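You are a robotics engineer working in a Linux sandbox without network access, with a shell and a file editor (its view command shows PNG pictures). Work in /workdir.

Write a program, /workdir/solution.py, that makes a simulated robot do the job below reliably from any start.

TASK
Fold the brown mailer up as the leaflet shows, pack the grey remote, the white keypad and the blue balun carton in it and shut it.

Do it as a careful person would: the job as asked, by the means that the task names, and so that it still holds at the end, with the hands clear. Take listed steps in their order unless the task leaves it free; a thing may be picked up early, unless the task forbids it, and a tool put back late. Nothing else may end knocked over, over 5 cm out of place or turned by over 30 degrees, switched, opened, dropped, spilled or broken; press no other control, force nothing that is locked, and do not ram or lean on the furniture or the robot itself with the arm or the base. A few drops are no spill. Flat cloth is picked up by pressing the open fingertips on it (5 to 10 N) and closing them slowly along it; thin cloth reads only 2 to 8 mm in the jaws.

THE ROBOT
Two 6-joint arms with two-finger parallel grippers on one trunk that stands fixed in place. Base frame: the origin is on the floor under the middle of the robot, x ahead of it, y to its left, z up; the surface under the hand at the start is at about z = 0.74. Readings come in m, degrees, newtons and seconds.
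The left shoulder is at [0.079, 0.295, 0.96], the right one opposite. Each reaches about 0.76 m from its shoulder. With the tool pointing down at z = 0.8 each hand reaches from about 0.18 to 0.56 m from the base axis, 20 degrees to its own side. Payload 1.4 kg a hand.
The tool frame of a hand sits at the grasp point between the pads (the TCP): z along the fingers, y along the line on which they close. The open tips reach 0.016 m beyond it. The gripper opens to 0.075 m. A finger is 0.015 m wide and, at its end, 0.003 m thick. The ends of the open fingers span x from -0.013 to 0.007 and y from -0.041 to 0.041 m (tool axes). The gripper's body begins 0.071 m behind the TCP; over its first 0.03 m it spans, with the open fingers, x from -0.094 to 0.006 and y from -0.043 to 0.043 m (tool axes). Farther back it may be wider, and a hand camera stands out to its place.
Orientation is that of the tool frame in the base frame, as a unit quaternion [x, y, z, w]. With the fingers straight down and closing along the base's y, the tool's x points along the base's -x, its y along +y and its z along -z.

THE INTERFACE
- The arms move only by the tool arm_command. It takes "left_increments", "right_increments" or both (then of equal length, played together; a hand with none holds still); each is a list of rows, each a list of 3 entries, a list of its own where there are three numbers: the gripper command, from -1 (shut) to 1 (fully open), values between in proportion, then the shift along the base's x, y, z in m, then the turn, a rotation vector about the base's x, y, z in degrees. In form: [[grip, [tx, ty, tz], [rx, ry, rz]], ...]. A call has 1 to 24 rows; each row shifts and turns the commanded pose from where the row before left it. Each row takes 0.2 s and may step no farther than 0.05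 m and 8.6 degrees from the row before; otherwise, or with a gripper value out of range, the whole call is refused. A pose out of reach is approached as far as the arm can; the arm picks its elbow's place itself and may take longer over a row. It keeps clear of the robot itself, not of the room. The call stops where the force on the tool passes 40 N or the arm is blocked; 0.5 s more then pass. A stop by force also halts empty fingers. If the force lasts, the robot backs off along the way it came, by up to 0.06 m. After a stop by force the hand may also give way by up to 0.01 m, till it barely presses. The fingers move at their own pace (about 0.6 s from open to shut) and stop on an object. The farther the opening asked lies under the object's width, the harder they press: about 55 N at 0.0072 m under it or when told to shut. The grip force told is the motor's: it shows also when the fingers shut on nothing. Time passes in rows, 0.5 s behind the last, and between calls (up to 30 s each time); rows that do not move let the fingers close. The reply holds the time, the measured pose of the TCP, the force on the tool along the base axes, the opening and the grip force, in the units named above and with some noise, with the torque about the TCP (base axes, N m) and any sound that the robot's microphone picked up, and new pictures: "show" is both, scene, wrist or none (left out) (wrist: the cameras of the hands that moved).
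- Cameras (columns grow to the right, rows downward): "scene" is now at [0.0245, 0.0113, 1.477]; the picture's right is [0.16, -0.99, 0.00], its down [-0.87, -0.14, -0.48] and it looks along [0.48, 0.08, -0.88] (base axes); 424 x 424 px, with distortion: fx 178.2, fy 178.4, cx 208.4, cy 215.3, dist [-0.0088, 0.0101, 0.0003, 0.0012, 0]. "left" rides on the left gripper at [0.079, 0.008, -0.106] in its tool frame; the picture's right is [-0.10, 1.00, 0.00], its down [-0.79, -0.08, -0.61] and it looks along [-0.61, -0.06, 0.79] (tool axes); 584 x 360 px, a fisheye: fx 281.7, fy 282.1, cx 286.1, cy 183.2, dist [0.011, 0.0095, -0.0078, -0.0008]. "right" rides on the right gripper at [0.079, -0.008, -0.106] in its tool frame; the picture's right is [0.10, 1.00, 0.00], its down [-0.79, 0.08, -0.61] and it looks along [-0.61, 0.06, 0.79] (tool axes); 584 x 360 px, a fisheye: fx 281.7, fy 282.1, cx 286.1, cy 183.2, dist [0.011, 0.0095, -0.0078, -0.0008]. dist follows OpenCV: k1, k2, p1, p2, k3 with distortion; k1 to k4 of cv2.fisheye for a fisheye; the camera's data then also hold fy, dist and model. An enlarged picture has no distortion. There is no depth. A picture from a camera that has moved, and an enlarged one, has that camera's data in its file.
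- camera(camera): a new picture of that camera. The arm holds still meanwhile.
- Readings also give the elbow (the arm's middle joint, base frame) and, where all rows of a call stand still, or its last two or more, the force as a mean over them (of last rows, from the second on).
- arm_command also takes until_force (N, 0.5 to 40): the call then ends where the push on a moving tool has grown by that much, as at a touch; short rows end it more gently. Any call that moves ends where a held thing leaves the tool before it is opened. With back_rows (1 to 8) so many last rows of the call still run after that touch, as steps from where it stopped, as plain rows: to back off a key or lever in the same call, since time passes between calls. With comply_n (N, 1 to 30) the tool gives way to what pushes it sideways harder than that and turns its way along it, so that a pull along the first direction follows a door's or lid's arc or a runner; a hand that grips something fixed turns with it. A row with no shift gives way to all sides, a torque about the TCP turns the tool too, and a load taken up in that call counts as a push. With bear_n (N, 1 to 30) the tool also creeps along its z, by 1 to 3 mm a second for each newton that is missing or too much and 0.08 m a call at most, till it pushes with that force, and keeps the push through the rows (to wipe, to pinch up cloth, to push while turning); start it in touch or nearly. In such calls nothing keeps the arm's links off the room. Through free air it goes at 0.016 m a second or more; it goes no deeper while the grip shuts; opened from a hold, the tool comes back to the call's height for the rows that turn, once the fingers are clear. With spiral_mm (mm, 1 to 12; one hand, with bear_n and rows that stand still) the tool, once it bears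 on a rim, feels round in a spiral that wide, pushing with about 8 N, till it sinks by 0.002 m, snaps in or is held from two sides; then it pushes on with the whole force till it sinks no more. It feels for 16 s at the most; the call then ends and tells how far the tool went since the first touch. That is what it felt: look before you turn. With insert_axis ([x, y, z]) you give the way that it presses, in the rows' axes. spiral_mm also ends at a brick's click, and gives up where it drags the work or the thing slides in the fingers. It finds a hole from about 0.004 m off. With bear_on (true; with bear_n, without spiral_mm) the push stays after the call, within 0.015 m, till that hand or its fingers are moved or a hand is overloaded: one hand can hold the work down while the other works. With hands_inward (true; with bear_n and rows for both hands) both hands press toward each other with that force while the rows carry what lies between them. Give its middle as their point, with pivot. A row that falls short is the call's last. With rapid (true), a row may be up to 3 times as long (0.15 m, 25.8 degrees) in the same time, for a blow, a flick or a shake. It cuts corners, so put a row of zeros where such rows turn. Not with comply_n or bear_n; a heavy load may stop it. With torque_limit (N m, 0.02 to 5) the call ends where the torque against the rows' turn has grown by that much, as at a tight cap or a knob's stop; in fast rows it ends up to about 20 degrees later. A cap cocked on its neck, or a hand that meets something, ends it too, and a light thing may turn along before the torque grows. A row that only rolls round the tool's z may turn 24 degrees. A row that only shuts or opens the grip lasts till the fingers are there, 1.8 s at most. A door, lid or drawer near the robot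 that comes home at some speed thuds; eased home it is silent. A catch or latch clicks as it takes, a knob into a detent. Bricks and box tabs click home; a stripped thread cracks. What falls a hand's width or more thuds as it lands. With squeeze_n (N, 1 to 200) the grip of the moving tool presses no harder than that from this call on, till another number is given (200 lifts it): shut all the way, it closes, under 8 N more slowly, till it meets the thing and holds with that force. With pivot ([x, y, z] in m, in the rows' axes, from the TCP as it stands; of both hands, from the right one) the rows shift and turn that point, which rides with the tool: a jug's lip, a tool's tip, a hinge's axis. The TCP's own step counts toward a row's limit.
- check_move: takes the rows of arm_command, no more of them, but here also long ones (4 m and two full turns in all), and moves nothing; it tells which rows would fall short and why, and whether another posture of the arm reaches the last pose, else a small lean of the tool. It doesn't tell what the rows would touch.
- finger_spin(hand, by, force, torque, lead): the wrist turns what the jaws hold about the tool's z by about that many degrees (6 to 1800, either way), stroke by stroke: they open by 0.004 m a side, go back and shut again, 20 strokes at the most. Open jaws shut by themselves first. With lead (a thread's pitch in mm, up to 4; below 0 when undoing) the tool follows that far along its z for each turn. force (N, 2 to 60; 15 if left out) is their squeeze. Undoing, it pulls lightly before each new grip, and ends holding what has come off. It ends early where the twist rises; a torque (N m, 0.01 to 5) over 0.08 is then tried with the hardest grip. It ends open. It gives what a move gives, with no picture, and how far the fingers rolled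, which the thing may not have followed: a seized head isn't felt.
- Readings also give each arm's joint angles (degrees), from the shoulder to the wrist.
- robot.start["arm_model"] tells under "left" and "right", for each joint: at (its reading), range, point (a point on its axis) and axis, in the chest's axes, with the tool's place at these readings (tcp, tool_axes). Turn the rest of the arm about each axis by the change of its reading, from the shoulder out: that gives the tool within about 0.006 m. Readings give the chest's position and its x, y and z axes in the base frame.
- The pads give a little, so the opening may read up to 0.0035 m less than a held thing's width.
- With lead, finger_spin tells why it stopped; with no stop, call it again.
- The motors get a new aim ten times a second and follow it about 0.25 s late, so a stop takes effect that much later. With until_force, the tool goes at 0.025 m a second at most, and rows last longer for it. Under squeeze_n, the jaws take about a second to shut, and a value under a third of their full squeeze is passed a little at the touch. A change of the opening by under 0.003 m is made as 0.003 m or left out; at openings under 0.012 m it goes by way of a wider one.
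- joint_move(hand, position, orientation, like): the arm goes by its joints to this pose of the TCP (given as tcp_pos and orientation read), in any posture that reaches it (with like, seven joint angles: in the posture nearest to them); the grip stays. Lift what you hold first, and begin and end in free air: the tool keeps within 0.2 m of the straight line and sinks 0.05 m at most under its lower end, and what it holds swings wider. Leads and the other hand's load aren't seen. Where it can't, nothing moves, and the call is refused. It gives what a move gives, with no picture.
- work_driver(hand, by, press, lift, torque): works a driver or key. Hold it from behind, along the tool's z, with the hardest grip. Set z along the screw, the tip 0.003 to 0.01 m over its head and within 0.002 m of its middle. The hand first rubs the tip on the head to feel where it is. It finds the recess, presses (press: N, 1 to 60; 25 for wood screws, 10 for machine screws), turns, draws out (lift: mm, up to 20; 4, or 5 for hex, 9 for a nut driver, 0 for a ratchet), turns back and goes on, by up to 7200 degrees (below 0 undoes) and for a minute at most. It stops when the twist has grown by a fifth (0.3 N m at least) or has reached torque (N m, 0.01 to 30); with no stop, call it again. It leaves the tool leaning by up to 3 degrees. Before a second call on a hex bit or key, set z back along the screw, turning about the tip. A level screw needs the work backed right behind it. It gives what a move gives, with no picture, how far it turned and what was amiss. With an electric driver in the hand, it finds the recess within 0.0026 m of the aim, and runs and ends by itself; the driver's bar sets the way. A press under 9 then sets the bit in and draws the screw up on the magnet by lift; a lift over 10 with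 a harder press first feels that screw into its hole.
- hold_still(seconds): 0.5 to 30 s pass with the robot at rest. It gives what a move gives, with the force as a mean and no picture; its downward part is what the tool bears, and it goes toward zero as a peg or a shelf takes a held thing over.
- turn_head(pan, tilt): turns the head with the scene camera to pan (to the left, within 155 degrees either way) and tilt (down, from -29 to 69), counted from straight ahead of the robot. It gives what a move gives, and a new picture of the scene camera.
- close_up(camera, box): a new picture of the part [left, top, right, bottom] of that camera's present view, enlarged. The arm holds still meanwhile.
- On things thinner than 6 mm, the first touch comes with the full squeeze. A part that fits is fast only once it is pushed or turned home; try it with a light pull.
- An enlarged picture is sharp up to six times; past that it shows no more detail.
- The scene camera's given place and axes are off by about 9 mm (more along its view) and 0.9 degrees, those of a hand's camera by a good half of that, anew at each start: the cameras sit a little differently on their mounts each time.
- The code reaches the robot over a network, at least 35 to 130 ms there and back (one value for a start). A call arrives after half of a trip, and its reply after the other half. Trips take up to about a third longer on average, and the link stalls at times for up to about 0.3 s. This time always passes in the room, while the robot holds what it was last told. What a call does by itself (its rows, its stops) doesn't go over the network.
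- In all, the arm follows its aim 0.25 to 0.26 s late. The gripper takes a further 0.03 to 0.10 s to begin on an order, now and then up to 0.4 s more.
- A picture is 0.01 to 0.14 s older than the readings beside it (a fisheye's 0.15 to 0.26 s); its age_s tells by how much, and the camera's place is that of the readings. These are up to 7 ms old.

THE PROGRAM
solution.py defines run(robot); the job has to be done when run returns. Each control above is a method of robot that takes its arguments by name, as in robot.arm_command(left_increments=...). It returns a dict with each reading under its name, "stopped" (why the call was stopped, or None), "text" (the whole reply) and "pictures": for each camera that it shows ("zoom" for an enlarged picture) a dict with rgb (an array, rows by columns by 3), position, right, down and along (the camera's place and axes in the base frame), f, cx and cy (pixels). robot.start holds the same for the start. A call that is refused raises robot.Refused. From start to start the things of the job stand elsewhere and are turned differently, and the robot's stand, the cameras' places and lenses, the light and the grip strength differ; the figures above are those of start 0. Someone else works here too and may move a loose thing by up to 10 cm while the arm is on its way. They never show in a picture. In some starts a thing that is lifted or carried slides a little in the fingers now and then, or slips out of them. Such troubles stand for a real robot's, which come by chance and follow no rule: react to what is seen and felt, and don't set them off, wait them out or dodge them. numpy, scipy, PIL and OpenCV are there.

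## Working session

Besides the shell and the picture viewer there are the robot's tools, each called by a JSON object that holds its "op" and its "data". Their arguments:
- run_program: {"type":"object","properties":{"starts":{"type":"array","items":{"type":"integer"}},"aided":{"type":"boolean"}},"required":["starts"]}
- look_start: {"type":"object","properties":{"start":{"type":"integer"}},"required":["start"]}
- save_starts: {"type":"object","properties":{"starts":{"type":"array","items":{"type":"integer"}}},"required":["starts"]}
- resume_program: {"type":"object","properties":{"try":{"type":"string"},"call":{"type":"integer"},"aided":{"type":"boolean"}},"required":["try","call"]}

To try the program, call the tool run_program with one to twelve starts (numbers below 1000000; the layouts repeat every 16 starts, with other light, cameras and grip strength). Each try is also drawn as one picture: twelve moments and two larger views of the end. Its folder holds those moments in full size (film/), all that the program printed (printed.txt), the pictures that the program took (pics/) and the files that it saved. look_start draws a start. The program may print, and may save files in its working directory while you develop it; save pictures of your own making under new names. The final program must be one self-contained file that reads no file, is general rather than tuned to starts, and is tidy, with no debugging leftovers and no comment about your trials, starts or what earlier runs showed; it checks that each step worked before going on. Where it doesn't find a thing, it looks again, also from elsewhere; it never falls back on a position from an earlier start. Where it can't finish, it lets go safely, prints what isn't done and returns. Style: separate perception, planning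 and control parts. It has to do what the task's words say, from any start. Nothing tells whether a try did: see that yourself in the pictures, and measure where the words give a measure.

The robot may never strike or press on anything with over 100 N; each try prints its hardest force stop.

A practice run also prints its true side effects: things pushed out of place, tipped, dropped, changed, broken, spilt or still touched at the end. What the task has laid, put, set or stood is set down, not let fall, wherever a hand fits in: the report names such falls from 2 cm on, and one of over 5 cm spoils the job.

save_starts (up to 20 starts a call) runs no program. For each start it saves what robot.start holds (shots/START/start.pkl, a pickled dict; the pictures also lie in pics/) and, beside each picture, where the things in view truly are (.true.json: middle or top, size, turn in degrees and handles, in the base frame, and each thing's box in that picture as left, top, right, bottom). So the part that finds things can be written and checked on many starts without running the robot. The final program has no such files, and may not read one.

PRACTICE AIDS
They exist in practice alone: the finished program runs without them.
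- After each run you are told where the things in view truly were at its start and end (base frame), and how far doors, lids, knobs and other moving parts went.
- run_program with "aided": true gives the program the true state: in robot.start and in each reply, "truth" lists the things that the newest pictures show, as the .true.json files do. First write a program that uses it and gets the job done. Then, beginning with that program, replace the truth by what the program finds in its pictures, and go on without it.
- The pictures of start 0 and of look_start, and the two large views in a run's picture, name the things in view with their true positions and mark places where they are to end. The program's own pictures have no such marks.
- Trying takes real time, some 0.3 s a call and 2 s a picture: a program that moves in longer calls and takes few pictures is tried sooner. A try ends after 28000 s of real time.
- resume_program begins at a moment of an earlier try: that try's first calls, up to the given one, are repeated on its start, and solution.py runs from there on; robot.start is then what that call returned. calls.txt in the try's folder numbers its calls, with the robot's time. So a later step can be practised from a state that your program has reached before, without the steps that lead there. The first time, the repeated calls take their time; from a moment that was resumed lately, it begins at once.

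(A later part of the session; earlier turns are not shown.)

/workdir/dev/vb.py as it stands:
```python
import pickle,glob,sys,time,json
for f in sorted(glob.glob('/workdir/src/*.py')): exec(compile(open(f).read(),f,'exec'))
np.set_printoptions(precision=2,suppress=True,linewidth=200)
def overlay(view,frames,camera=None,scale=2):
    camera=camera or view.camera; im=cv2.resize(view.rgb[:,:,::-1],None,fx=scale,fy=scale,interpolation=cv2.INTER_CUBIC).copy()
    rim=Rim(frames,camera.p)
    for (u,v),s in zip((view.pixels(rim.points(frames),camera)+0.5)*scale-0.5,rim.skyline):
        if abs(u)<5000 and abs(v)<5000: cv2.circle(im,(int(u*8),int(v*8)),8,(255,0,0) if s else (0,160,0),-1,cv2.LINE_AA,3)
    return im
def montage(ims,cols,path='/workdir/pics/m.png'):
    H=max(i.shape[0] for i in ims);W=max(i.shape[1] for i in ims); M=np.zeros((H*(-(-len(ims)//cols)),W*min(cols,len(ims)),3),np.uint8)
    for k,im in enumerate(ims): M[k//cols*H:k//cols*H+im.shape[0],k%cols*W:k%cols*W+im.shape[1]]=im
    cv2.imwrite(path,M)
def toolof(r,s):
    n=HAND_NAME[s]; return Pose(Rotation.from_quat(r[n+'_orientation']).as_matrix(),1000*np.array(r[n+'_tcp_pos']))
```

{"op": "run_program", "data": {"starts": [133,135,136,137,139,142], "aided": true}}

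```text
start 133: the program ran to its end; ended at 1050 s after 573 calls; force stops 0; side effects: none; picture: runs/121_start133/film.png
truly, at the start (base frame, m): brown mailer middle [0.373, -0.006, 0.741], turned -83.0 degrees; grey remote middle [0.339, 0.347, 0.748], turned -123.0 degrees; brown mailer inside top [0.377, -0.005, 0.743], turned -83.0 degrees; white keypad middle [0.512, -0.228, 0.748], turned -46.0 degrees; blue balun carton middle [0.475, -0.409, 0.748], turned -29.0 degrees; brown mailer left outer wall middle [0.357, 0.125, 0.741], turned to -0.0 degrees (shut 90.0, open 0.0); brown mailer left front ear middle [0.27, 0.103, 0.741], turned to -0.0 degrees (shut 90.0, open 0.0); brown mailer right inner wall middle [0.398, -0.209, 0.741], turned to 0.0 degrees (shut 90.0, open 0.0); brown mailer right wall top middle [0.393, -0.173, 0.741], turned to 0.0 degrees (shut 90.0, open 0.0); brown mailer right front ear middle [0.3, -0.136, 0.741], turned to -0.0 degrees (shut 90.0, open 0.0); brown mailer right outer wall middle [0.389, -0.137, 0.741], turned to -0.0 degrees (shut 90.0, open 0.0); brown mailer left wall top middle [0.352, 0.162, 0.741], turned to 0.0 degrees (shut 90.0, open 0.0); brown mailer front wall middle [0.284, -0.017, 0.741], turned to 0.0 degrees (shut 90.0, open 0.0); brown mailer left inner wall middle [0.348, 0.198, 0.741], turned to 0.0 degrees (shut 90.0, open 0.0); brown mailer left back ear middle [0.446, 0.124, 0.741], turned to 0.0 degrees (shut 90.0, open 0.0); brown mailer back wall middle [0.462, 0.005, 0.741], turned to -0.0 degrees (shut 90.0, open 0.0)
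truly, at the end (base frame, m): brown mailer middle [0.413, -0.013, 0.741], turned -100.0 degrees; brown mailer right wall top middle [0.397, -0.107, 0.809], turned to 90.1 degrees (shut 90.0, open 0.0); brown mailer right front ear middle [0.366, -0.102, 0.774], turned to 89.5 degrees (shut 90.0, open 0.0); brown mailer right outer wall middle [0.396, -0.11, 0.775], turned to 89.6 degrees (shut 90.0, open 0.0); brown mailer right inner wall middle [0.397, -0.103, 0.776], turned to 89.3 degrees (shut 90.0, open 0.0); brown mailer right lid wing middle [0.4, -0.098, 0.781], turned to 92.7 degrees (shut 90.0, open 0.0); brown mailer left front ear middle [0.397, 0.086, 0.774], turned to 89.5 degrees (shut 90.0, open 0.0); brown mailer left wall top middle [0.429, 0.081, 0.809], turned to 88.4 degrees (shut 90.0, open 0.0); brown mailer left outer wall middle [0.429, 0.084, 0.775], turned to 89.6 degrees (shut 90.0, open 0.0); brown mailer left inner wall middle [0.428, 0.077, 0.776], turned to 91.0 degrees (shut 90.0, open 0.0); brown mailer left lid wing middle [0.429, 0.072, 0.781], turned to 89.5 degrees (shut 90.0, open 0.0); brown mailer lid middle [0.413, -0.013, 0.806], turned to 91.5 degrees (shut 90.0, open 0.0); emitter middle [0.388, -0.63, 0.763], turned -90.0 degrees; brown mailer front wall middle [0.357, -0.004, 0.775], turned to 89.4 degrees (shut 90.0, open 0.0); brown mailer tuck flap middle [0.36, -0.004, 0.774], turned to 88.1 degrees (shut 90.0, open 0.0); ribbed block middle [0.388, -0.63, 0.748], turned -90.0 degrees
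truly, parts that move: brown mailer left outer wall turns from 90 (shut) to 0 (open) degrees: -0 at the start, -0 to 90.4 on the way, 89.6 at the end; brown mailer left front ear turns from 90 (shut) to 0 (open) degrees: -0 at the start, -1.4 to 155.7 on the way, 89.5 at the end; brown mailer right inner wall turns from 90 (shut) to 0 (open) degrees: 0 at the start, 0 to 108.4 on the way, 89.3 at the end; brown mailer right wall top turns from 90 (shut) to 0 (open) degrees: 0 at the start, -0.9 to 99.5 on the way, 90.1 at the end; brown mailer right front ear turns from 90 (shut) to 0 (open) degrees: -0 at the start, -1.4 to 153 on the way, 89.5 at the end; brown mailer right outer wall turns from 90 (shut) to 0 (open) degrees: -0 at the start, -0 to 90.4 on the way, 89.6 at the end; brown mailer left wall top turns from 90 (shut) to 0 (open) degrees: 0 at the start, 0 to 96.7 on the way, 88.4 at the end; brown mailer front wall turns from 90 (shut) to 0 (open) degrees: 0 at the start, 0 to 134.3 on the way, 89.4 at the end
DONE

start 135: the program ran to its end; ended at 1133 s after 632 calls; force stops 0; side effects: none; picture: runs/121_start135/film.png
truly, at the start (base frame, m): brown mailer middle [0.397, -0.035, 0.741], turned -78.0 degrees; grey remote middle [0.336, 0.267, 0.748], turned 94.0 degrees; brown mailer inside top [0.401, -0.035, 0.743], turned -78.0 degrees; white keypad middle [0.355, -0.294, 0.748], turned -115.0 degrees; blue balun carton middle [0.345, -0.478, 0.748], turned -129.0 degrees; brown mailer left front ear middle [0.285, 0.063, 0.741], turned to -0.0 degrees (shut 90.0, open 0.0); brown mailer front wall middle [0.309, -0.054, 0.741], turned to 0.0 degrees (shut 90.0, open 0.0); brown mailer left outer wall middle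 [0.369, 0.094, 0.741], turned to -0.0 degrees (shut 90.0, open 0.0); brown mailer left wall top middle [0.361, 0.13, 0.741], turned to 0.0 degrees (shut 90.0, open 0.0); brown mailer right front ear middle [0.335, -0.172, 0.741], turned to -0.0 degrees (shut 90.0, open 0.0); brown mailer left inner wall middle [0.354, 0.165, 0.741], turned to 0.0 degrees (shut 90.0, open 0.0); brown mailer right outer wall middle [0.425, -0.164, 0.741], turned to -0.0 degrees (shut 90.0, open 0.0); brown mailer right wall top middle [0.432, -0.201, 0.741], turned to 0.0 degrees (shut 90.0, open 0.0); brown mailer left back ear middle [0.458, 0.101, 0.741], turned to 0.0 degrees (shut 90.0, open 0.0); brown mailer right inner wall middle [0.44, -0.236, 0.741], turned to 0.0 degrees (shut 90.0, open 0.0); brown mailer back wall middle [0.485, -0.016, 0.741], turned to -0.0 degrees (shut 90.0, open 0.0)
truly, at the end (base frame, m): brown mailer middle [0.391, -0.012, 0.741], turned -106.0 degrees; brown mailer right wall top middle [0.365, -0.103, 0.809], turned to 89.5 degrees (shut 90.0, open 0.0); brown mailer right outer wall middle [0.364, -0.106, 0.775], turned to 89.6 degrees (shut 90.0, open 0.0); brown mailer right lid wing middle [0.368, -0.096, 0.782], turned to 89.1 degrees (shut 90.0, open 0.0); brown mailer right inner wall middle [0.366, -0.1, 0.776], turned to 89.9 degrees (shut 90.0, open 0.0); brown mailer right front ear middle [0.334, -0.095, 0.774], turned to 89.5 degrees (shut 90.0, open 0.0); brown mailer left front ear middle [0.386, 0.089, 0.774], turned to 89.5 degrees (shut 90.0, open 0.0); brown mailer left wall top middle [0.416, 0.08, 0.809], turned to 88.2 degrees (shut 90.0, open 0.0); brown mailer left outer wall middle [0.417, 0.083, 0.775], turned to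 89.6 degrees (shut 90.0, open 0.0); brown mailer left inner wall middle [0.415, 0.076, 0.776], turned to 91.2 degrees (shut 90.0, open 0.0); brown mailer left lid wing middle [0.415, 0.07, 0.782], turned to 93.9 degrees (shut 90.0, open 0.0); brown mailer lid middle [0.391, -0.012, 0.806], turned to 91.2 degrees (shut 90.0, open 0.0); brown mailer front wall middle [0.336, 0.004, 0.775], turned to 89.4 degrees (shut 90.0, open 0.0); brown mailer back wall middle [0.444, -0.027, 0.775], turned to 90.9 degrees (shut 90.0, open 0.0); brown mailer tuck flap middle [0.339, 0.003, 0.774], turned to 88.4 degrees (shut 90.0, open 0.0); leaflet middle [0.714, -0.39, 0.873], turned -84.0 degrees
truly, parts that move: brown mailer left front ear turns from 90 (shut) to 0 (open) degrees: -0 at the start, -0.6 to 157.2 on the way, 89.5 at the end; brown mailer front wall turns from 90 (shut) to 0 (open) degrees: 0 at the start, 0 to 131.6 on the way, 89.4 at the end; brown mailer left outer wall turns from 90 (shut) to 0 (open) degrees: -0 at the start, -0 to 90.5 on the way, 89.6 at the end; brown mailer left wall top turns from 90 (shut) to 0 (open) degrees: 0 at the start, -0.4 to 93.4 on the way, 88.2 at the end; brown mailer right front ear turns from 90 (shut) to 0 (open) degrees: -0 at the start, -0.5 to 159.4 on the way, 89.5 at the end; brown mailer left inner wall turns from 90 (shut) to 0 (open) degrees: 0 at the start, -0.1 to 105.5 on the way, 91.2 at the end; brown mailer right outer wall turns from 90 (shut) to 0 (open) degrees: -0 at the start, -0 to 90.4 on the way, 89.6 at the end; brown mailer right wall top turns from 90 (shut) to 0 (open) degrees: 0 at the start, -2.3 to 99.4 on the way, 89.5 at the end
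DONE

start 136: the program ran to its end; ended at 1066 s after 581 calls; force stops 0; side effects: none; picture: runs/121_start136/film.png
truly, at the start (base frame, m): brown mailer middle [0.404, -0.056, 0.741], turned -81.0 degrees; grey remote middle [0.433, 0.285, 0.748], turned -63.0 degrees; brown mailer inside top [0.408, -0.055, 0.743], turned -81.0 degrees; white keypad middle [0.31, -0.368, 0.748], turned 151.0 degrees; blue balun carton middle [0.486, -0.356, 0.748], turned 136.0 degrees; brown mailer left front ear middle [0.298, 0.049, 0.741], turned to -0.0 degrees (shut 90.0, open 0.0); brown mailer left outer wall middle [0.384, 0.075, 0.741], turned to -0.0 degrees (shut 90.0, open 0.0); brown mailer left wall top middle [0.378, 0.111, 0.741], turned to 0.0 degrees (shut 90.0, open 0.0); brown mailer left inner wall middle [0.372, 0.147, 0.741], turned to 0.0 degrees (shut 90.0, open 0.0); brown mailer right front ear middle [0.334, -0.188, 0.741], turned to -0.0 degrees (shut 90.0, open 0.0); brown mailer front wall middle [0.315, -0.069, 0.741], turned to 0.0 degrees (shut 90.0, open 0.0); brown mailer left back ear middle [0.473, 0.076, 0.741], turned to 0.0 degrees (shut 90.0, open 0.0); brown mailer right outer wall middle [0.424, -0.186, 0.741], turned to -0.0 degrees (shut 90.0, open 0.0); brown mailer right wall top middle [0.429, -0.223, 0.741], turned to 0.0 degrees (shut 90.0, open 0.0); brown mailer right inner wall middle [0.435, -0.259, 0.741], turned to 0.0 degrees (shut 90.0, open 0.0); brown mailer back wall middle [0.493, -0.042, 0.741], turned to -0.0 degrees (shut 90.0, open 0.0)
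truly, at the end (base frame, m): brown mailer middle [0.381, -0.028, 0.741], turned -105.0 degrees; brown mailer right wall top middle [0.356, -0.12, 0.808], turned to 90.8 degrees (shut 90.0, open 0.0); brown mailer right outer wall middle [0.355, -0.123, 0.775], turned to 89.6 degrees (shut 90.0, open 0.0); brown mailer right front ear middle [0.325, -0.112, 0.774], turned to 89.5 degrees (shut 90.0, open 0.0); brown mailer right inner wall middle [0.357, -0.116, 0.775], turned to 88.6 degrees (shut 90.0, open 0.0); brown mailer right lid wing middle [0.36, -0.111, 0.781], turned to 94.7 degrees (shut 90.0, open 0.0); brown mailer left wall top middle [0.405, 0.064, 0.809], turned to 89.6 degrees (shut 90.0, open 0.0); brown mailer left front ear middle [0.375, 0.072, 0.774], turned to 89.5 degrees (shut 90.0, open 0.0); brown mailer left outer wall middle [0.406, 0.067, 0.775], turned to 89.6 degrees (shut 90.0, open 0.0); brown mailer left inner wall middle [0.404, 0.06, 0.776], turned to 89.8 degrees (shut 90.0, open 0.0); brown mailer left lid wing middle [0.404, 0.053, 0.782], turned to 95.0 degrees (shut 90.0, open 0.0); brown mailer lid middle [0.381, -0.028, 0.806], turned to 91.5 degrees (shut 90.0, open 0.0); brown mailer front wall middle [0.326, -0.013, 0.775], turned to 89.4 degrees (shut 90.0, open 0.0); brown mailer tuck flap middle [0.329, -0.014, 0.774], turned to 88.1 degrees (shut 90.0, open 0.0); brown mailer back wall middle [0.435, -0.043, 0.775], turned to 90.9 degrees (shut 90.0, open 0.0); leaflet middle [0.69, -0.416, 0.873], turned -101.0 degrees
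truly, parts that move: brown mailer left front ear turns from 90 (shut) to 0 (open) degrees: -0 at the start, -1.7 to 152.6 on the way, 89.5 at the end; brown mailer left outer wall turns from 90 (shut) to 0 (open) degrees: -0 at the start, -0 to 90.4 on the way, 89.6 at the end; brown mailer left wall top turns from 90 (shut) to 0 (open) degrees: 0 at the start, -1.4 to 91.9 on the way, 89.6 at the end; brown mailer left inner wall turns from 90 (shut) to 0 (open) degrees: 0 at the start, -0.6 to 109.6 on the way, 89.8 at the end; brown mailer right front ear turns from 90 (shut) to 0 (open) degrees: -0 at the start, -1.7 to 152.3 on the way, 89.5 at the end; brown mailer front wall turns from 90 (shut) to 0 (open) degrees: 0 at the start, 0 to 135.4 on the way, 89.4 at the end; brown mailer left back ear turns from 90 (shut) to 0 (open) degrees: 0 at the start, -16.4 to 142.9 on the way, 89.5 at the end; brown mailer right outer wall turns from 90 (shut) to 0 (open) degrees: -0 at the start, -0 to 90.4 on the way, 89.6 at the end
DONE

start 137: the program ran to its end; ended at 1174 s after 664 calls; force stops 0; side effects: none; picture: runs/121_start137/film.png
truly, at the start (base frame, m): brown mailer middle [0.437, -0.094, 0.741], turned -85.0 degrees; grey remote middle [0.5, 0.227, 0.748], turned -177.0 degrees; brown mailer inside top [0.441, -0.094, 0.743], turned -85.0 degrees; white keypad middle [0.515, -0.496, 0.748], turned 6.0 degrees; blue balun carton middle [0.408, -0.389, 0.748], turned 160.0 degrees; brown mailer left front ear middle [0.338, 0.018, 0.741], turned to -0.0 degrees (shut 90.0, open 0.0); brown mailer right front ear middle [0.358, -0.221, 0.741], turned to -0.0 degrees (shut 90.0, open 0.0); brown mailer right wall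 top middle [0.451, -0.262, 0.741], turned to 0.0 degrees (shut 90.0, open 0.0); brown mailer right inner wall middle [0.454, -0.298, 0.741], turned to 0.0 degrees (shut 90.0, open 0.0); brown mailer right outer wall middle [0.448, -0.225, 0.741], turned to -0.0 degrees (shut 90.0, open 0.0); brown mailer left wall top middle [0.423, 0.074, 0.741], turned to 0.0 degrees (shut 90.0, open 0.0); brown mailer left outer wall middle [0.426, 0.038, 0.741], turned to -0.0 degrees (shut 90.0, open 0.0); brown mailer left inner wall middle [0.42, 0.11, 0.741], turned to 0.0 degrees (shut 90.0, open 0.0); brown mailer front wall middle [0.347, -0.101, 0.741], turned to 0.0 degrees (shut 90.0, open 0.0); brown mailer right back ear middle [0.535, -0.206, 0.741], turned to 0.0 degrees (shut 90.0, open 0.0); brown mailer left back ear middle [0.515, 0.033, 0.741], turned to 0.0 degrees (shut 90.0, open 0.0)
truly, at the end (base frame, m): brown mailer middle [0.393, -0.019, 0.741], turned -106.0 degrees; brown mailer right wall top middle [0.367, -0.111, 0.809], turned to 89.8 degrees (shut 90.0, open 0.0); brown mailer right outer wall middle [0.366, -0.114, 0.775], turned to 89.6 degrees (shut 90.0, open 0.0); brown mailer right inner wall middle [0.368, -0.107, 0.776], turned to 89.5 degrees (shut 90.0, open 0.0); brown mailer right front ear middle [0.336, -0.102, 0.774], turned to 89.5 degrees (shut 90.0, open 0.0); brown mailer right lid wing middle [0.37, -0.102, 0.782], turned to 93.8 degrees (shut 90.0, open 0.0); brown mailer left front ear middle [0.389, 0.081, 0.774], turned to 89.5 degrees (shut 90.0, open 0.0); brown mailer left wall top middle [0.42, 0.072, 0.809], turned to 89.9 degrees (shut 90.0, open 0.0); brown mailer left outer wall middle [0.421, 0.075, 0.775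], turned to 89.6 degrees (shut 90.0, open 0.0); brown mailer left inner wall middle [0.419, 0.068, 0.776], turned to 89.5 degrees (shut 90.0, open 0.0); brown mailer left lid wing middle [0.419, 0.064, 0.782], turned to 89.1 degrees (shut 90.0, open 0.0); brown mailer lid middle [0.394, -0.02, 0.807], turned to 90.9 degrees (shut 90.0, open 0.0); brown mailer back wall middle [0.447, -0.035, 0.775], turned to 90.9 degrees (shut 90.0, open 0.0); brown mailer tuck flap middle [0.341, -0.004, 0.775], turned to 88.8 degrees (shut 90.0, open 0.0); brown mailer front wall middle [0.339, -0.003, 0.775], turned to 89.4 degrees (shut 90.0, open 0.0)
truly, parts that move: brown mailer left front ear turns from 90 (shut) to 0 (open) degrees: -0 at the start, -0.9 to 158.8 on the way, 89.5 at the end; brown mailer right front ear turns from 90 (shut) to 0 (open) degrees: -0 at the start, -0.9 to 157.4 on the way, 89.5 at the end; brown mailer right wall top turns from 90 (shut) to 0 (open) degrees: 0 at the start, -0.9 to 99.4 on the way, 89.8 at the end; brown mailer right inner wall turns from 90 (shut) to 0 (open) degrees: 0 at the start, 0 to 102.3 on the way, 89.5 at the end; brown mailer right outer wall turns from 90 (shut) to 0 (open) degrees: -0 at the start, -0 to 90.4 on the way, 89.6 at the end; brown mailer left wall top turns from 90 (shut) to 0 (open) degrees: 0 at the start, -0.7 to 96.2 on the way, 89.9 at the end; brown mailer left outer wall turns from 90 (shut) to 0 (open) degrees: -0 at the start, -0 to 90.5 on the way, 89.6 at the end; brown mailer left inner wall turns from 90 (shut) to 0 (open) degrees: 0 at the start, 0 to 110.3 on the way, 89.5 at the end
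DONE

start 139: the program ran to its end; ended at 6 s after 5 calls; force stops 0; side effects: none; picture: runs/121_start139/film.png
truly, at the start (base frame, m): brown mailer middle [0.484, -0.174, 0.741], turned 16.0 degrees; grey remote middle [0.518, 0.251, 0.748], turned -117.0 degrees; brown mailer inside top [0.483, -0.171, 0.743], turned 16.0 degrees; white keypad middle [0.528, -0.367, 0.748], turned 67.0 degrees; blue balun carton middle [0.518, -0.538, 0.748], turned 6.0 degrees; brown mailer left inner wall middle [0.287, -0.231, 0.741], turned to -0.0 degrees (shut 90.0, open 0.0); brown mailer left wall top middle [0.322, -0.221, 0.741], turned to -0.0 degrees (shut 90.0, open 0.0); brown mailer left outer wall middle [0.358, -0.211, 0.741], turned to -0.0 degrees (shut 90.0, open 0.0); brown mailer left lid wing middle [0.328, -0.033, 0.741], turned to 0.0 degrees (shut 90.0, open 0.0); brown mailer left front ear middle [0.393, -0.293, 0.741], turned to -0.0 degrees (shut 90.0, open 0.0); brown mailer left back ear middle [0.345, -0.122, 0.741], turned to 0.0 degrees (shut 90.0, open 0.0); brown mailer tuck flap middle [0.412, 0.079, 0.741], turned to -0.0 degrees (shut 90.0, open 0.0); brown mailer lid middle [0.436, -0.003, 0.741], turned to -0.0 degrees (shut 90.0, open 0.0); brown mailer front wall middle [0.509, -0.261, 0.741], turned to 0.0 degrees (shut 90.0, open 0.0); brown mailer back wall middle [0.46, -0.088, 0.741], turned to -0.0 degrees (shut 90.0, open 0.0); brown mailer right lid wing middle [0.543, 0.028, 0.741], turned to 0.0 degrees (shut 90.0, open 0.0)
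truly, at the end (base frame, m): brown mailer middle [0.484, -0.174, 0.741], turned 16.0 degrees; grey remote middle [0.518, 0.251, 0.748], turned -117.0 degrees; brown mailer inside top [0.483, -0.171, 0.743], turned 16.0 degrees; white keypad middle [0.528, -0.367, 0.748], turned 67.0 degrees; blue balun carton middle [0.518, -0.538, 0.748], turned 6.0 degrees; brown mailer left front ear middle [0.393, -0.293, 0.741], turned to -0.0 degrees (shut 90.0, open 0.0); brown mailer left inner wall middle [0.287, -0.231, 0.741], turned to -0.0 degrees (shut 90.0, open 0.0); brown mailer left wall top middle [0.322, -0.221, 0.741], turned to -0.0 degrees (shut 90.0, open 0.0); brown mailer left outer wall middle [0.358, -0.211, 0.741], turned to -0.0 degrees (shut 90.0, open 0.0); emitter middle [0.488, -0.73, 0.763], turned -90.0 degrees; brown mailer front wall middle [0.509, -0.261, 0.741], turned to 0.0 degrees (shut 90.0, open 0.0); ribbed block middle [0.488, -0.73, 0.748], turned -90.0 degrees; brown mailer left back ear middle [0.345, -0.122, 0.741], turned to 0.0 degrees (shut 90.0, open 0.0)
truly, parts that move: brown mailer left inner wall turns from 90 (shut) to 0 (open) degrees: -0 at the start, -0 to -0 on the way, -0 at the end; brown mailer left wall top turns from 90 (shut) to 0 (open) degrees: -0 at the start, -0 to -0 on the way, -0 at the end; brown mailer left outer wall turns from 90 (shut) to 0 (open) degrees: -0 at the start, -0 to -0 on the way, -0 at the end; brown mailer left lid wing turns from 90 (shut) to 0 (open) degrees: 0 at the start, 0 to 0 on the way, 0 at the end; brown mailer left front ear turns from 90 (shut) to 0 (open) degrees: -0 at the start, -0 to -0 on the way, -0 at the end; brown mailer left back ear turns from 90 (shut) to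 0 (open) degrees: 0 at the start, 0 to 0 on the way, 0 at the end; brown mailer tuck flap turns from 90 (shut) to 0 (open) degrees: -0 at the start, -0 to -0 on the way, -0 at the end; brown mailer lid turns from 90 (shut) to 0 (open) degrees: -0 at the start, -0 to -0 on the way, -0 at the end
CRASH

start 142: the program ran to its end; ended at 1298 s after 745 calls; force stops 1, the hardest at 40 N; side effects: none; picture: runs/121_start142/film.png
truly, at the start (base frame, m): brown mailer middle [0.529, -0.12, 0.741], turned 36.0 degrees; grey remote middle [0.474, 0.283, 0.748], turned 41.0 degrees; brown mailer inside top [0.527, -0.116, 0.743], turned 36.0 degrees; white keypad middle [0.39, -0.372, 0.748], turned 155.0 degrees; blue balun carton middle [0.635, -0.468, 0.748], turned 179.0 degrees; brown mailer left inner wall middle [0.364, -0.242, 0.741], turned to 0.0 degrees (shut 90.0, open 0.0); brown mailer left wall top middle [0.393, -0.22, 0.741], turned to 0.0 degrees (shut 90.0, open 0.0); brown mailer left lid wing middle [0.333, -0.043, 0.741], turned to 0.0 degrees (shut 90.0, open 0.0); brown mailer left outer wall middle [0.423, -0.198, 0.741], turned to -0.0 degrees (shut 90.0, open 0.0); brown mailer left back ear middle [0.38, -0.12, 0.741], turned to 0.0 degrees (shut 90.0, open 0.0); brown mailer tuck flap middle [0.373, 0.092, 0.741], turned to -0.0 degrees (shut 90.0, open 0.0); brown mailer left front ear middle [0.485, -0.262, 0.741], turned to -0.0 degrees (shut 90.0, open 0.0); brown mailer lid middle [0.423, 0.024, 0.741], turned to -0.0 degrees (shut 90.0, open 0.0); brown mailer back wall middle [0.476, -0.047, 0.741], turned to -0.0 degrees (shut 90.0, open 0.0); brown mailer front wall middle [0.583, -0.192, 0.741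], turned to 0.0 degrees (shut 90.0, open 0.0); brown mailer right lid wing middle [0.513, 0.09, 0.741], turned to 0.0 degrees (shut 90.0, open 0.0)
truly, at the end (base frame, m): brown mailer middle [0.39, -0.014, 0.741], turned -106.0 degrees; brown mailer right wall top middle [0.363, -0.105, 0.809], turned to 90.1 degrees (shut 90.0, open 0.0); brown mailer right outer wall middle [0.362, -0.108, 0.775], turned to 89.6 degrees (shut 90.0, open 0.0); brown mailer right inner wall middle [0.364, -0.101, 0.776], turned to 89.3 degrees (shut 90.0, open 0.0); brown mailer right front ear middle [0.333, -0.096, 0.774], turned to 89.5 degrees (shut 90.0, open 0.0); brown mailer right lid wing middle [0.367, -0.097, 0.782], turned to 91.9 degrees (shut 90.0, open 0.0); brown mailer left front ear middle [0.386, 0.087, 0.774], turned to 89.5 degrees (shut 90.0, open 0.0); brown mailer left wall top middle [0.417, 0.078, 0.809], turned to 89.0 degrees (shut 90.0, open 0.0); brown mailer left outer wall middle [0.418, 0.081, 0.775], turned to 89.6 degrees (shut 90.0, open 0.0); brown mailer left inner wall middle [0.416, 0.074, 0.776], turned to 90.4 degrees (shut 90.0, open 0.0); brown mailer left lid wing middle [0.415, 0.067, 0.783], turned to 97.1 degrees (shut 90.0, open 0.0); brown mailer lid middle [0.39, -0.014, 0.807], turned to 90.5 degrees (shut 90.0, open 0.0); brown mailer back wall middle [0.444, -0.029, 0.775], turned to 90.9 degrees (shut 90.0, open 0.0); brown mailer tuck flap middle [0.338, 0.001, 0.776], turned to 89.2 degrees (shut 90.0, open 0.0); brown mailer front wall middle [0.335, 0.002, 0.775], turned to 89.4 degrees (shut 90.0, open 0.0)
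truly, parts that move: brown mailer left inner wall turns from 90 (shut) to 0 (open) degrees: 0 at the start, 0 to 107.9 on the way, 90.4 at the end; brown mailer left wall top turns from 90 (shut) to 0 (open) degrees: 0 at the start, 0 to 98.2 on the way, 89 at the end; brown mailer left lid wing turns from 90 (shut) to 0 (open) degrees: 0 at the start, -0.1 to 165.3 on the way, 97.1 at the end; brown mailer left outer wall turns from 90 (shut) to 0 (open) degrees: -0 at the start, -0.5 to 90.4 on the way, 89.6 at the end; brown mailer left back ear turns from 90 (shut) to 0 (open) degrees: 0 at the start, -18.9 to 146.2 on the way, 89.5 at the end; brown mailer tuck flap turns from 90 (shut) to 0 (open) degrees: -0 at the start, -0 to 135.9 on the way, 89.2 at the end; brown mailer left front ear turns from 90 (shut) to 0 (open) degrees: -0 at the start, -0.1 to 154.9 on the way, 89.5 at the end; brown mailer lid turns from 90 (shut) to 0 (open) degrees: -0 at the start, -6.1 to 91.5 on the way, 90.5 at the end
DONE
```

```bash
cd /workdir; python3 dev/s.py 121; cat runs/121_start139/log.txt | tail -30
```

```text
121_start133 [keypad stow #54: miss1] [blank in middle #81: slide*2] [left back ear folded #227: fold_ear*2] => DONE #573 t1050 cpu92
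121_start135 [keypad stow #54: miss1] [blank in middle #109: slide*2] [left back ear folded #256: fold_ear*2] [keypad packed #446: miss1] [left wing folded #527: e8] [right wing folded #546: fold_wing*2] [lid shut #602: e6] => DONE #632 t1133 cpu98
121_start136 [remote stow #54: take*2 put_down*2 !stopped in row 1 (left hand): the held thing left the tool; miss1] [keypad packed #424: miss1] [lid shut #556: e7] => DONE #581 t1066 cpu90
121_start137 [blank in middle #123: slide*2] [left back ear folded #268: fold_ear*2] [keypad packed #462: take*2 miss2] [lid shut #629: !the lid shut: the lid does not look as it should e6] => DONE #664 t1174 cpu103
121_start139 [arms calibrated #0: !the arms calibrated: the mailer does not look as it should q0.58] => 
121_start142 [remote stow #54: take*2 put_down*2] [blank in middle #110: slide*7] [right back ear folded #287: fold_ear*2] [left back ear folded #330: fold_ear*2] [remote packed #488: take*2] [keypad packed #545: miss1] [balun carton packed #573: slide*2] [lid shut #715: e7] => DONE #745 t1298 cpu111
-- the arms calibrated #0
  look #4  (488,-176,17) q0.58  
  look #5 FAR (487,-176,17) q0.59  
PRINT Setback, the arms calibrated: the mailer does not look as it should
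nd self.room(side, self.arms.gap(side)).clearance(self.arms.tool(side)) < 20:
                                  ~~~~~~~~~^^^^^^^^^^^^^^^^^^^^^^^^^^^
  File "solution.py", line 1558, in room
    return Room(side, gap, self.eyes.obstacles(), other)
                           ~~~~~~~~~~~~~~~~~~~^^
  File "solution.py", line 968, in obstacles
    return np.vstack(points + [self.fence])
           ~~~~~~~~~^^^^^^^^^^^^^^^^^^^^^^^
    return _nx.concatenate(arrs, 0, dtype=dtype, casting=casting)
           ~~~~~~~~~~~~~~~^^^^^^^^^^^^^^^^^^^^^^^^^^^^^^^^^^^^^^^
ValueError: all the input array dimensions except for the concatenation axis must match exactly, but along dimension 1, the array at index 0 has size 3 and the array at index 1 has size 1
```

```bash
cd /workdir && cat src/c3_table.py
```

```text
# ---------------------------------------------------------------------------
# Perception: the table from above
# ---------------------------------------------------------------------------

def ramp(values, zero, one):
    return np.clip((values - zero) / (one - zero), 0, 1)


class Plan:
    """A picture laid out on a level plane, rows along x and columns along y. Its colours are relative to the bare top's."""

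    def __init__(self, view, low, high, height, cell):
        self.low, self.height, self.cell = np.array(low, float), height, cell
        self.xy = np.stack(np.meshgrid(*(np.arange(a, b, cell) for a, b in zip(low, high)), indexing='ij'), -1).astype(float)
        pixels = view.pixels(np.dstack([self.xy, np.full(self.xy.shape[:2], TABLE_Z + height)]))
        redness, yellowness, light, self.green = (sample(np.where(view.hidden, np.float32(np.nan), layer), pixels) for layer in (
            view.redness, view.yellowness, view.light, view.rgb[..., 1].astype(np.float32)))
        self.hidden = sample(view.hidden.astype(np.float32), pixels) > 0
        if np.isfinite(light).mean() < 0.02:
            raise Setback('the table is not in sight')
        top = light > np.nanpercentile(light, 75) - 0.5
        top &= yellowness < np.percentile(yellowness[top], 35) + 0.07
        self.redness, self.yellowness, self.light = (layer - np.median(layer[top]) for layer in (redness, yellowness, light))

    def cells(self, points):
        return tuple(np.clip(np.round((points[..., k] - self.low[k]) / self.cell), 0, self.xy.shape[k] - 1).astype(int) for k in (0, 1))

    def leave_out(self, mask):
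        for layer in (self.redness, self.yellowness, self.light):
            layer[mask] = np.nan

    def on_table(self):
        """Leaves out what lies beyond the edges of the table's top, and what stands at its back."""
        bare = ((self.yellowness > -0.055) | (self.green > 250)) & (self.light > -0.6)
        bare = cv2.morphologyEx(bare.astype(np.uint8), cv2.MORPH_OPEN, self.disc(8))
        _, labels, sizes, _ = cv2.connectedComponentsWithStats(bare)
        large = 1 + np.flatnonzero(sizes[1:, cv2.CC_STAT_AREA] > 0.1 * bare.sum())
        bay = int(150 / self.cell)
        top = np.pad(np.isin(labels, large) | self.hidden, bay).astype(np.uint8)
        self.leave_out(grey_closing(top, (bay, bay))[bay:-bay, bay:-bay] == 0)
        return self

    def backdrop(self, layer):
        """A layer without the small things in it."""
        coarse = np.clip(100 * np.nan_to_num(layer) + 128.5, 0, 255).astype(np.uint8)
        return (cv2.medianBlur(coarse, 2 * int(60 / self.cell) + 1) - 128.0) / 100

    def disc(self, radius):
        return cv2.getStructuringElement(cv2.MORPH_ELLIPSE, (2 * int(radius / self.cell) + 1,) * 2)

    def covered(self, outlines, margin):
        """The cells within a margin of these convex outlines."""
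        area = np.zeros(self.light.shape, np.uint8)
        for outline in outlines:
            cv2.fillConvexPoly(area, np.round((outline[:, :2] - self.low) / self.cell).astype(np.int32)[:, ::-1].copy(), 1)
        return cv2.dilate(area, self.disc(margin)) > 0

    def stencil(self, outlines, margin):
        """Outlines about the origin, filled, as a square picture."""
        half = int((max(np.abs(outline[:, :2]).max() for outline in outlines) + margin) / self.cell) + 1
        picture = np.zeros((8 * half + 4,) * 2, np.uint8)
        for outline in outlines:
            corners = 4 * (outline[:, 1::-1] / self.cell + half) + 1.5
            cv2.fillPoly(picture, [np.round(16 * corners).astype(np.int32)], 255, shift=4)
        return cv2.resize(picture, (2 * half + 1,) * 2, interpolation=cv2.INTER_AREA).astype(np.float32) / 255

    def best_fit(self, likeness, clutter, outlines_at, yaws, band):
        """The place where a shape holds most likeness and has least clutter round it, and that contrast, up to 1."""
        seen, fits = np.isfinite(self.light).astype(np.float32), []
        for yaw in yaws:
            inside = self.stencil(outlines_at(yaw), band)
            shares = [cv2.filter2D(np.nan_to_num(layer).astype(np.float32), -1, part, borderType=cv2.BORDER_CONSTANT)
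                      / np.maximum(cv2.filter2D(seen, -1, part, borderType=cv2.BORDER_CONSTANT), 0.8 * part.sum())
                      for layer, part in ((likeness, inside), (clutter, cv2.dilate(inside, self.disc(band)) - inside))]
            contrast = shares[0] - shares[1]
            cell = np.unravel_index(contrast.argmax(), contrast.shape)
            fits.append((flat_pose(*self.xy[cell], yaw), float(contrast[cell])))
        return max(fits, key=lambda fit: fit[1])


def table_plan(view, height):
    return Plan(view, (170, -660), (860, 580), height, 4)


def find_blank(view):
    """The flat blank, anywhere on the table, or None."""
    plan = table_plan(view, CARD)
    card = ramp(plan.redness + plan.yellowness, 0.08, 0.2) * (plan.light > -0.9)
    place, contrast = plan.best_fit(card, card, lambda yaw: blank_outlines(flat_pose(0, 0, yaw)), range(0, 360, 4), 20)
    return place if contrast > 0.45 else None


def item_likeness(plan, item):
    """How much each cell looks like a part of this item, and like anything but table or card. No item is tan."""
    foreign = ramp(np.minimum(plan.backdrop(plan.yellowness), 0) - plan.yellowness, 0.03, 0.09)
    weight, size = np.nan_to_num(foreign), (2 * int(22 / plan.cell) + 1,) * 2
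    blue, dark, bright = (cv2.blur(weight * mask, size) / (cv2.blur(weight, size) + 0.02) for mask in (
        plan.redness < -0.27, plan.light < -0.06, plan.light - plan.backdrop(plan.light) > -0.15))
    shade = {'remote': ramp(blue, 0.35, 0.2) * ramp(dark, 0.4, 0.65),
             'keypad': ramp(blue, 0.15, 0.03) * ramp(bright, 0.3, 0.6) * ramp(dark, 0.9, 0.65),
             'balun carton': ramp(blue, 0.12, 0.3)}
    clutter = np.maximum(foreign, ramp(plan.yellowness, -0.07, -0.12))
    return foreign * shade[item], clutter * ramp(plan.light, 0.12, 0) if item == 'remote' else clutter


def fit_item(view, plan, item, about, yaws):
    eye = view.camera.p - (*about[:2], TABLE_Z)

    def silhouette(yaw):
        corners = item_corners(item) @ turn_z(yaw).T
        corners = np.vstack([eye + (corners - eye) * (eye[2] - plan.height) / (eye[2] - z) for z in (0, ITEM_HEIGHT)])
        return [corners[ConvexHull(corners[:, :2]).vertices]]
    return plan.best_fit(*item_likeness(plan, item), silhouette, yaws, 3 * plan.cell + 4)


def rough_places(view, item):
    """The points of the table that look most like an item, the best first."""
    plan = table_plan(view, ITEM_HEIGHT / 2).on_table()
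    while True:
        point = fit_item(view, plan, item, view.camera.p, range(0, 180, 10))[0].p
        yield point
        plan.leave_out(np.linalg.norm(plan.xy - point[:2], axis=2) < 70)


def find_item(view, item, near, least):
    """An item that lies near a point and stands out by at least so much, or None. Its x runs along its length."""
    plan = Plan(view, near[:2] - 170, near[:2] + 170, ITEM_HEIGHT / 2, 2).on_table()
    place, _ = fit_item(view, plan, item, near, range(0, 180, 10))
    place, contrast = fit_item(view, plan, item, place.p, place.yaw + np.arange(-7, 8))
    return place if contrast > least else None


def contents(view, place):
    """How many square millimetres of each item's colour show through the open top of the mailer."""
    x, y = np.meshgrid(np.arange(-88, 89, 2.0), np.arange(-54, 55, 2.0))
    pixels = view.pixels(place(np.dstack([x, y, np.full(x.shape, LID_HINGE[2])])))
    redness, yellowness, light = (sample(layer, pixels) for layer in (view.redness, view.yellowness, view.light))
    card = yellowness > np.percentile(yellowness, 60) - 0.1
    foreign = yellowness < np.median(yellowness[card]) - 0.2
    blue, bright = redness < np.median(redness[card]) - 0.5, light > np.percentile(light[card], 80) + 0.15
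    colours = {'remote': ~blue & ~bright, 'keypad': ~blue & bright, 'balun carton': blue}
    return {item: 4 * (foreign & colour).sum() for item, colour in colours.items()}


def free_table(view, items):
    """The table's plan and the cells of its top that hold nothing but the mailer and the items (name: place)."""
    plan = table_plan(view, 0)
    free = ((plan.yellowness > -0.055) | (plan.green > 250) & (plan.yellowness > -0.09)) & (plan.light > -0.8)
    for item, place in items.items():
        local = np.abs(place.inverse()(np.dstack([plan.xy, np.full(free.shape, TABLE_Z)]))[..., :2])
        free |= (local < np.array(ITEMS[item]) / 2 + 18).all(-1) & (plan.backdrop(plan.light) > -0.6)
    free = cv2.morphologyEx(cv2.medianBlur(free.astype(np.uint8), 3), cv2.MORPH_OPEN, plan.disc(12))
    _, labels, sizes, _ = cv2.connectedComponentsWithStats(free)
    return plan, labels == 1 + sizes[1:, cv2.CC_STAT_AREA].argmax()
```

```bash
cd /workdir && python3 dev/lk.py 121_start139 4 4r 5; cat src/c4_tracker.py; cat dev/lk.py
```

```text
# ---------------------------------------------------------------------------
# Perception: the place and the folds of the mailer
# ---------------------------------------------------------------------------

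FOLD_NAMES = PANEL_NAMES[1:]


class Tracker:
    """Fits the mailer to a picture: by colour against the table, and by the dark lines of its edges against itself."""

    def __init__(self, view):
        self.view = view
        closed = cv2.morphologyEx(view.light, cv2.MORPH_CLOSE, cv2.getStructuringElement(cv2.MORPH_ELLIPSE, (9, 9)))
        slope = np.hypot(*np.gradient(view.light))
        lines = cv2.GaussianBlur(closed - view.light + 1.5 * slope, (0, 0), 1.0)
        self.lines = np.where(view.hidden, np.float32(np.nan), lines)

    def _colour_step(self, points, across, width):
        inside, outside = (sample(self.view.card_redness, self.view.pixels(points + k * width * across)) for k in (-1, 1))
        return ramp(inside - outside, 0.03, 0.09)

    def evidence(self, place, folds):
        """How far the picture bears out each visible piece of edge, from 0 to 1, and the weights of the pieces."""
        frames = panel_frames(place, folds)
        rim = Rim(frames, self.view.camera.p)
        points = rim.points(frames)
        line = np.max([sample(self.lines, self.view.pixels(points - k * rim.across)) for k in (0, 2)], 0)
        borne = np.where(rim.skyline, self._colour_step(points, rim.across, 3.5), ramp(line, 0.05, np.where(rim.cut, 0.3, 0.15)))
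        return np.nan_to_num(borne), rim.length * np.isfinite(borne) * np.where(rim.skyline | rim.cut, 1, 0.5)

    def score(self, place, folds):
        borne, weights = self.evidence(place, folds)
        return (borne - 0.45) @ weights

    def search(self, place, folds, stride, count):
        """The shift and turn on the table that lays the outline best on the picture."""
        frames = panel_frames(place, folds)
        rim = Rim(frames, self.view.camera.p)
        some = np.flatnonzero(rim.skyline)[::2]
        points, across = rim.points(frames)[some] - place.p, rim.across[some]
        steps = np.arange(-count, count + 1) * stride
        shifts = np.array([(x, y, 0) for x in steps for y in steps])
        fits = []
        for R in (turn_z(a / 3) for a in steps):
            borne = self._colour_step(points @ R.T + place.p + shifts[:, None], across @ R.T, 0.8 * stride)
            total = np.nansum(borne - 0.3, 1)
            fits.append((total.max(), Pose(R @ place.R, place.p + shifts[total.argmax()])))
        return max(fits, key=lambda fit: fit[0])[1]

    def scan(self, place, folds, name, low, high):
        """The angle of one fold that the picture bears out best; where it shows nothing, the present one."""
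        angles = np.r_[folds[name], np.arange(low, high + 1, 4.0)]
        return angles[np.argmax([self.score(place, {**folds, name: a}) - 0.02 * abs(a - folds[name]) for a in angles])]

    def refine(self, place, folds, reach):
        view, frames = self.view, panel_frames(place, folds)
        rim = Rim(frames, view.camera.p)
        pixels, normals = view.normals(rim.points(frames), rim.across)
        scale = view.focus[0] / norm(place.p - view.camera.p)
        offsets, strength = find_edges(view.card_redness, pixels, normals, reach * scale, 0.012)
        steps = np.arange(-reach - 1.5, reach - 1.4, 0.5) * scale
        profile = np.nan_to_num(sample(self.lines, pixels[:, None] + steps[:, None] * normals[:, None]))
        peak = profile.argmax(1)
        lined = (profile.max(1) > 0.12) & (peak > 0) & (peak < len(steps) - 1) & rim.cut
        weights = rim.length * np.where(rim.skyline, strength > 0, 0.6 * lined) / scale
        edges = pixels + np.where(rim.skyline, offsets, steps[peak] + 1.5 * scale)[:, None] * normals

        def unpack(x):
            return nudged(place, x[:6]), {name: folds[name] + change for name, change in zip(FOLD_NAMES, x[6:])}

        def residuals(x):
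            return weights * rows_dot(view.pixels(rim.points(panel_frames(*unpack(x)))) - edges, normals)

        level = np.r_[0, 0, TABLE_Z - place.p[2], turn_vector(place.R.T @ turn_z(place.yaw))[:2], np.zeros(1 + len(FOLD_NAMES))]
        spread = np.r_[5, 5, 0.1, 0.15, 0.15, 2, np.full(len(FOLD_NAMES), 1.5)]
        return unpack(solve(residuals, level, spread, soft=reach / 3, start=np.zeros(len(level)))[0])

    def fit(self, place, guesses, ranges, far=False):
        """Place, folds and the share of edges that the picture bears out, from the best of some guessed sets of folds.
        The folds named in ranges may lie anywhere in them. A fold can pass for a shift, so either is tried first."""
        def scanned(at, folds):
            for name, (low, high) in ranges.items():
                folds = {**folds, name: self.scan(at, folds, name, low, high)}
            return folds

        fits = []
        for guess in guesses + [scanned(place, guesses[0])] * bool(ranges and not far):
            at = self.search(place, guess, 8, 15) if far else place
            at, folds = self.search(at, guess, 4, 6), guess
            for reach in (7, 4):
                at, folds = self.refine(*self.refine(at, scanned(at, folds), reach), 3)
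            borne, weights = self.evidence(at, folds)
            fits.append((at, {**guess, **{name: folds[name] for name in ranges}}, borne @ weights / max(weights.sum(), 30)))
        return max(fits, key=lambda fit: fit[2])
exec(open('/workdir/dev/vb.py').read())
def short(n): return n if isinstance(n,str) else {'front ear':'fear','back ear':'bear'}.get(n[0],n[0])+'RL'[n[1]<0]
def rundir(n): return sorted(glob.glob('/workdir/runs/%s*'%n))[0]
def looks(n): return pickle.load(open(rundir(n)+'/looks.pkl','rb'))
def recs(n): return pickle.load(open(rundir(n)+'/rec.pkl','rb'))
def viewof(L):
    rgb=cv2.imdecode(L['png'],1); R,p=L['cam']
    v=View(dict(rgb=rgb,f=L['f'][0],fy=L['f'][1],cx=L['c'][0],cy=L['c'][1],**L.get('lens',{})),Pose(R,p))
    v.hidden=np.unpackbits(L['hidden'])[:rgb.shape[0]*rgb.shape[1]].reshape(rgb.shape[:2])>0; v.card_redness[v.hidden]=np.nan
    return v
def state(n,k):
    import base64,zlib
    src=open('/workdir/dev/wrap.py').read(); g=globals(); g['R_']=None; exec(src[src.index('def _load'):src.index('def _save')],g)
    return _load(pickle.loads(zlib.decompress(base64.b64decode(open(rundir(n)+'/state_%d.b64'%k).read()))),{})
if __name__=='__main__' and len(sys.argv)>2 and sys.argv[0].endswith('lk.py'):
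    ims=[]
    for a in sys.argv[1:]:
        if '_' in a: run_=a; continue
        L=[L for L in looks(run_) if L['n']==int(a.rstrip('r'))][0]; v=viewof(L); R,p,f,q=L['out']
        ims.append(v.rgb[:,:,::-1].copy() if a[-1]=='r' else overlay(v,panel_frames(Pose(R,p),f),scale=1))
    montage(ims,3)
```

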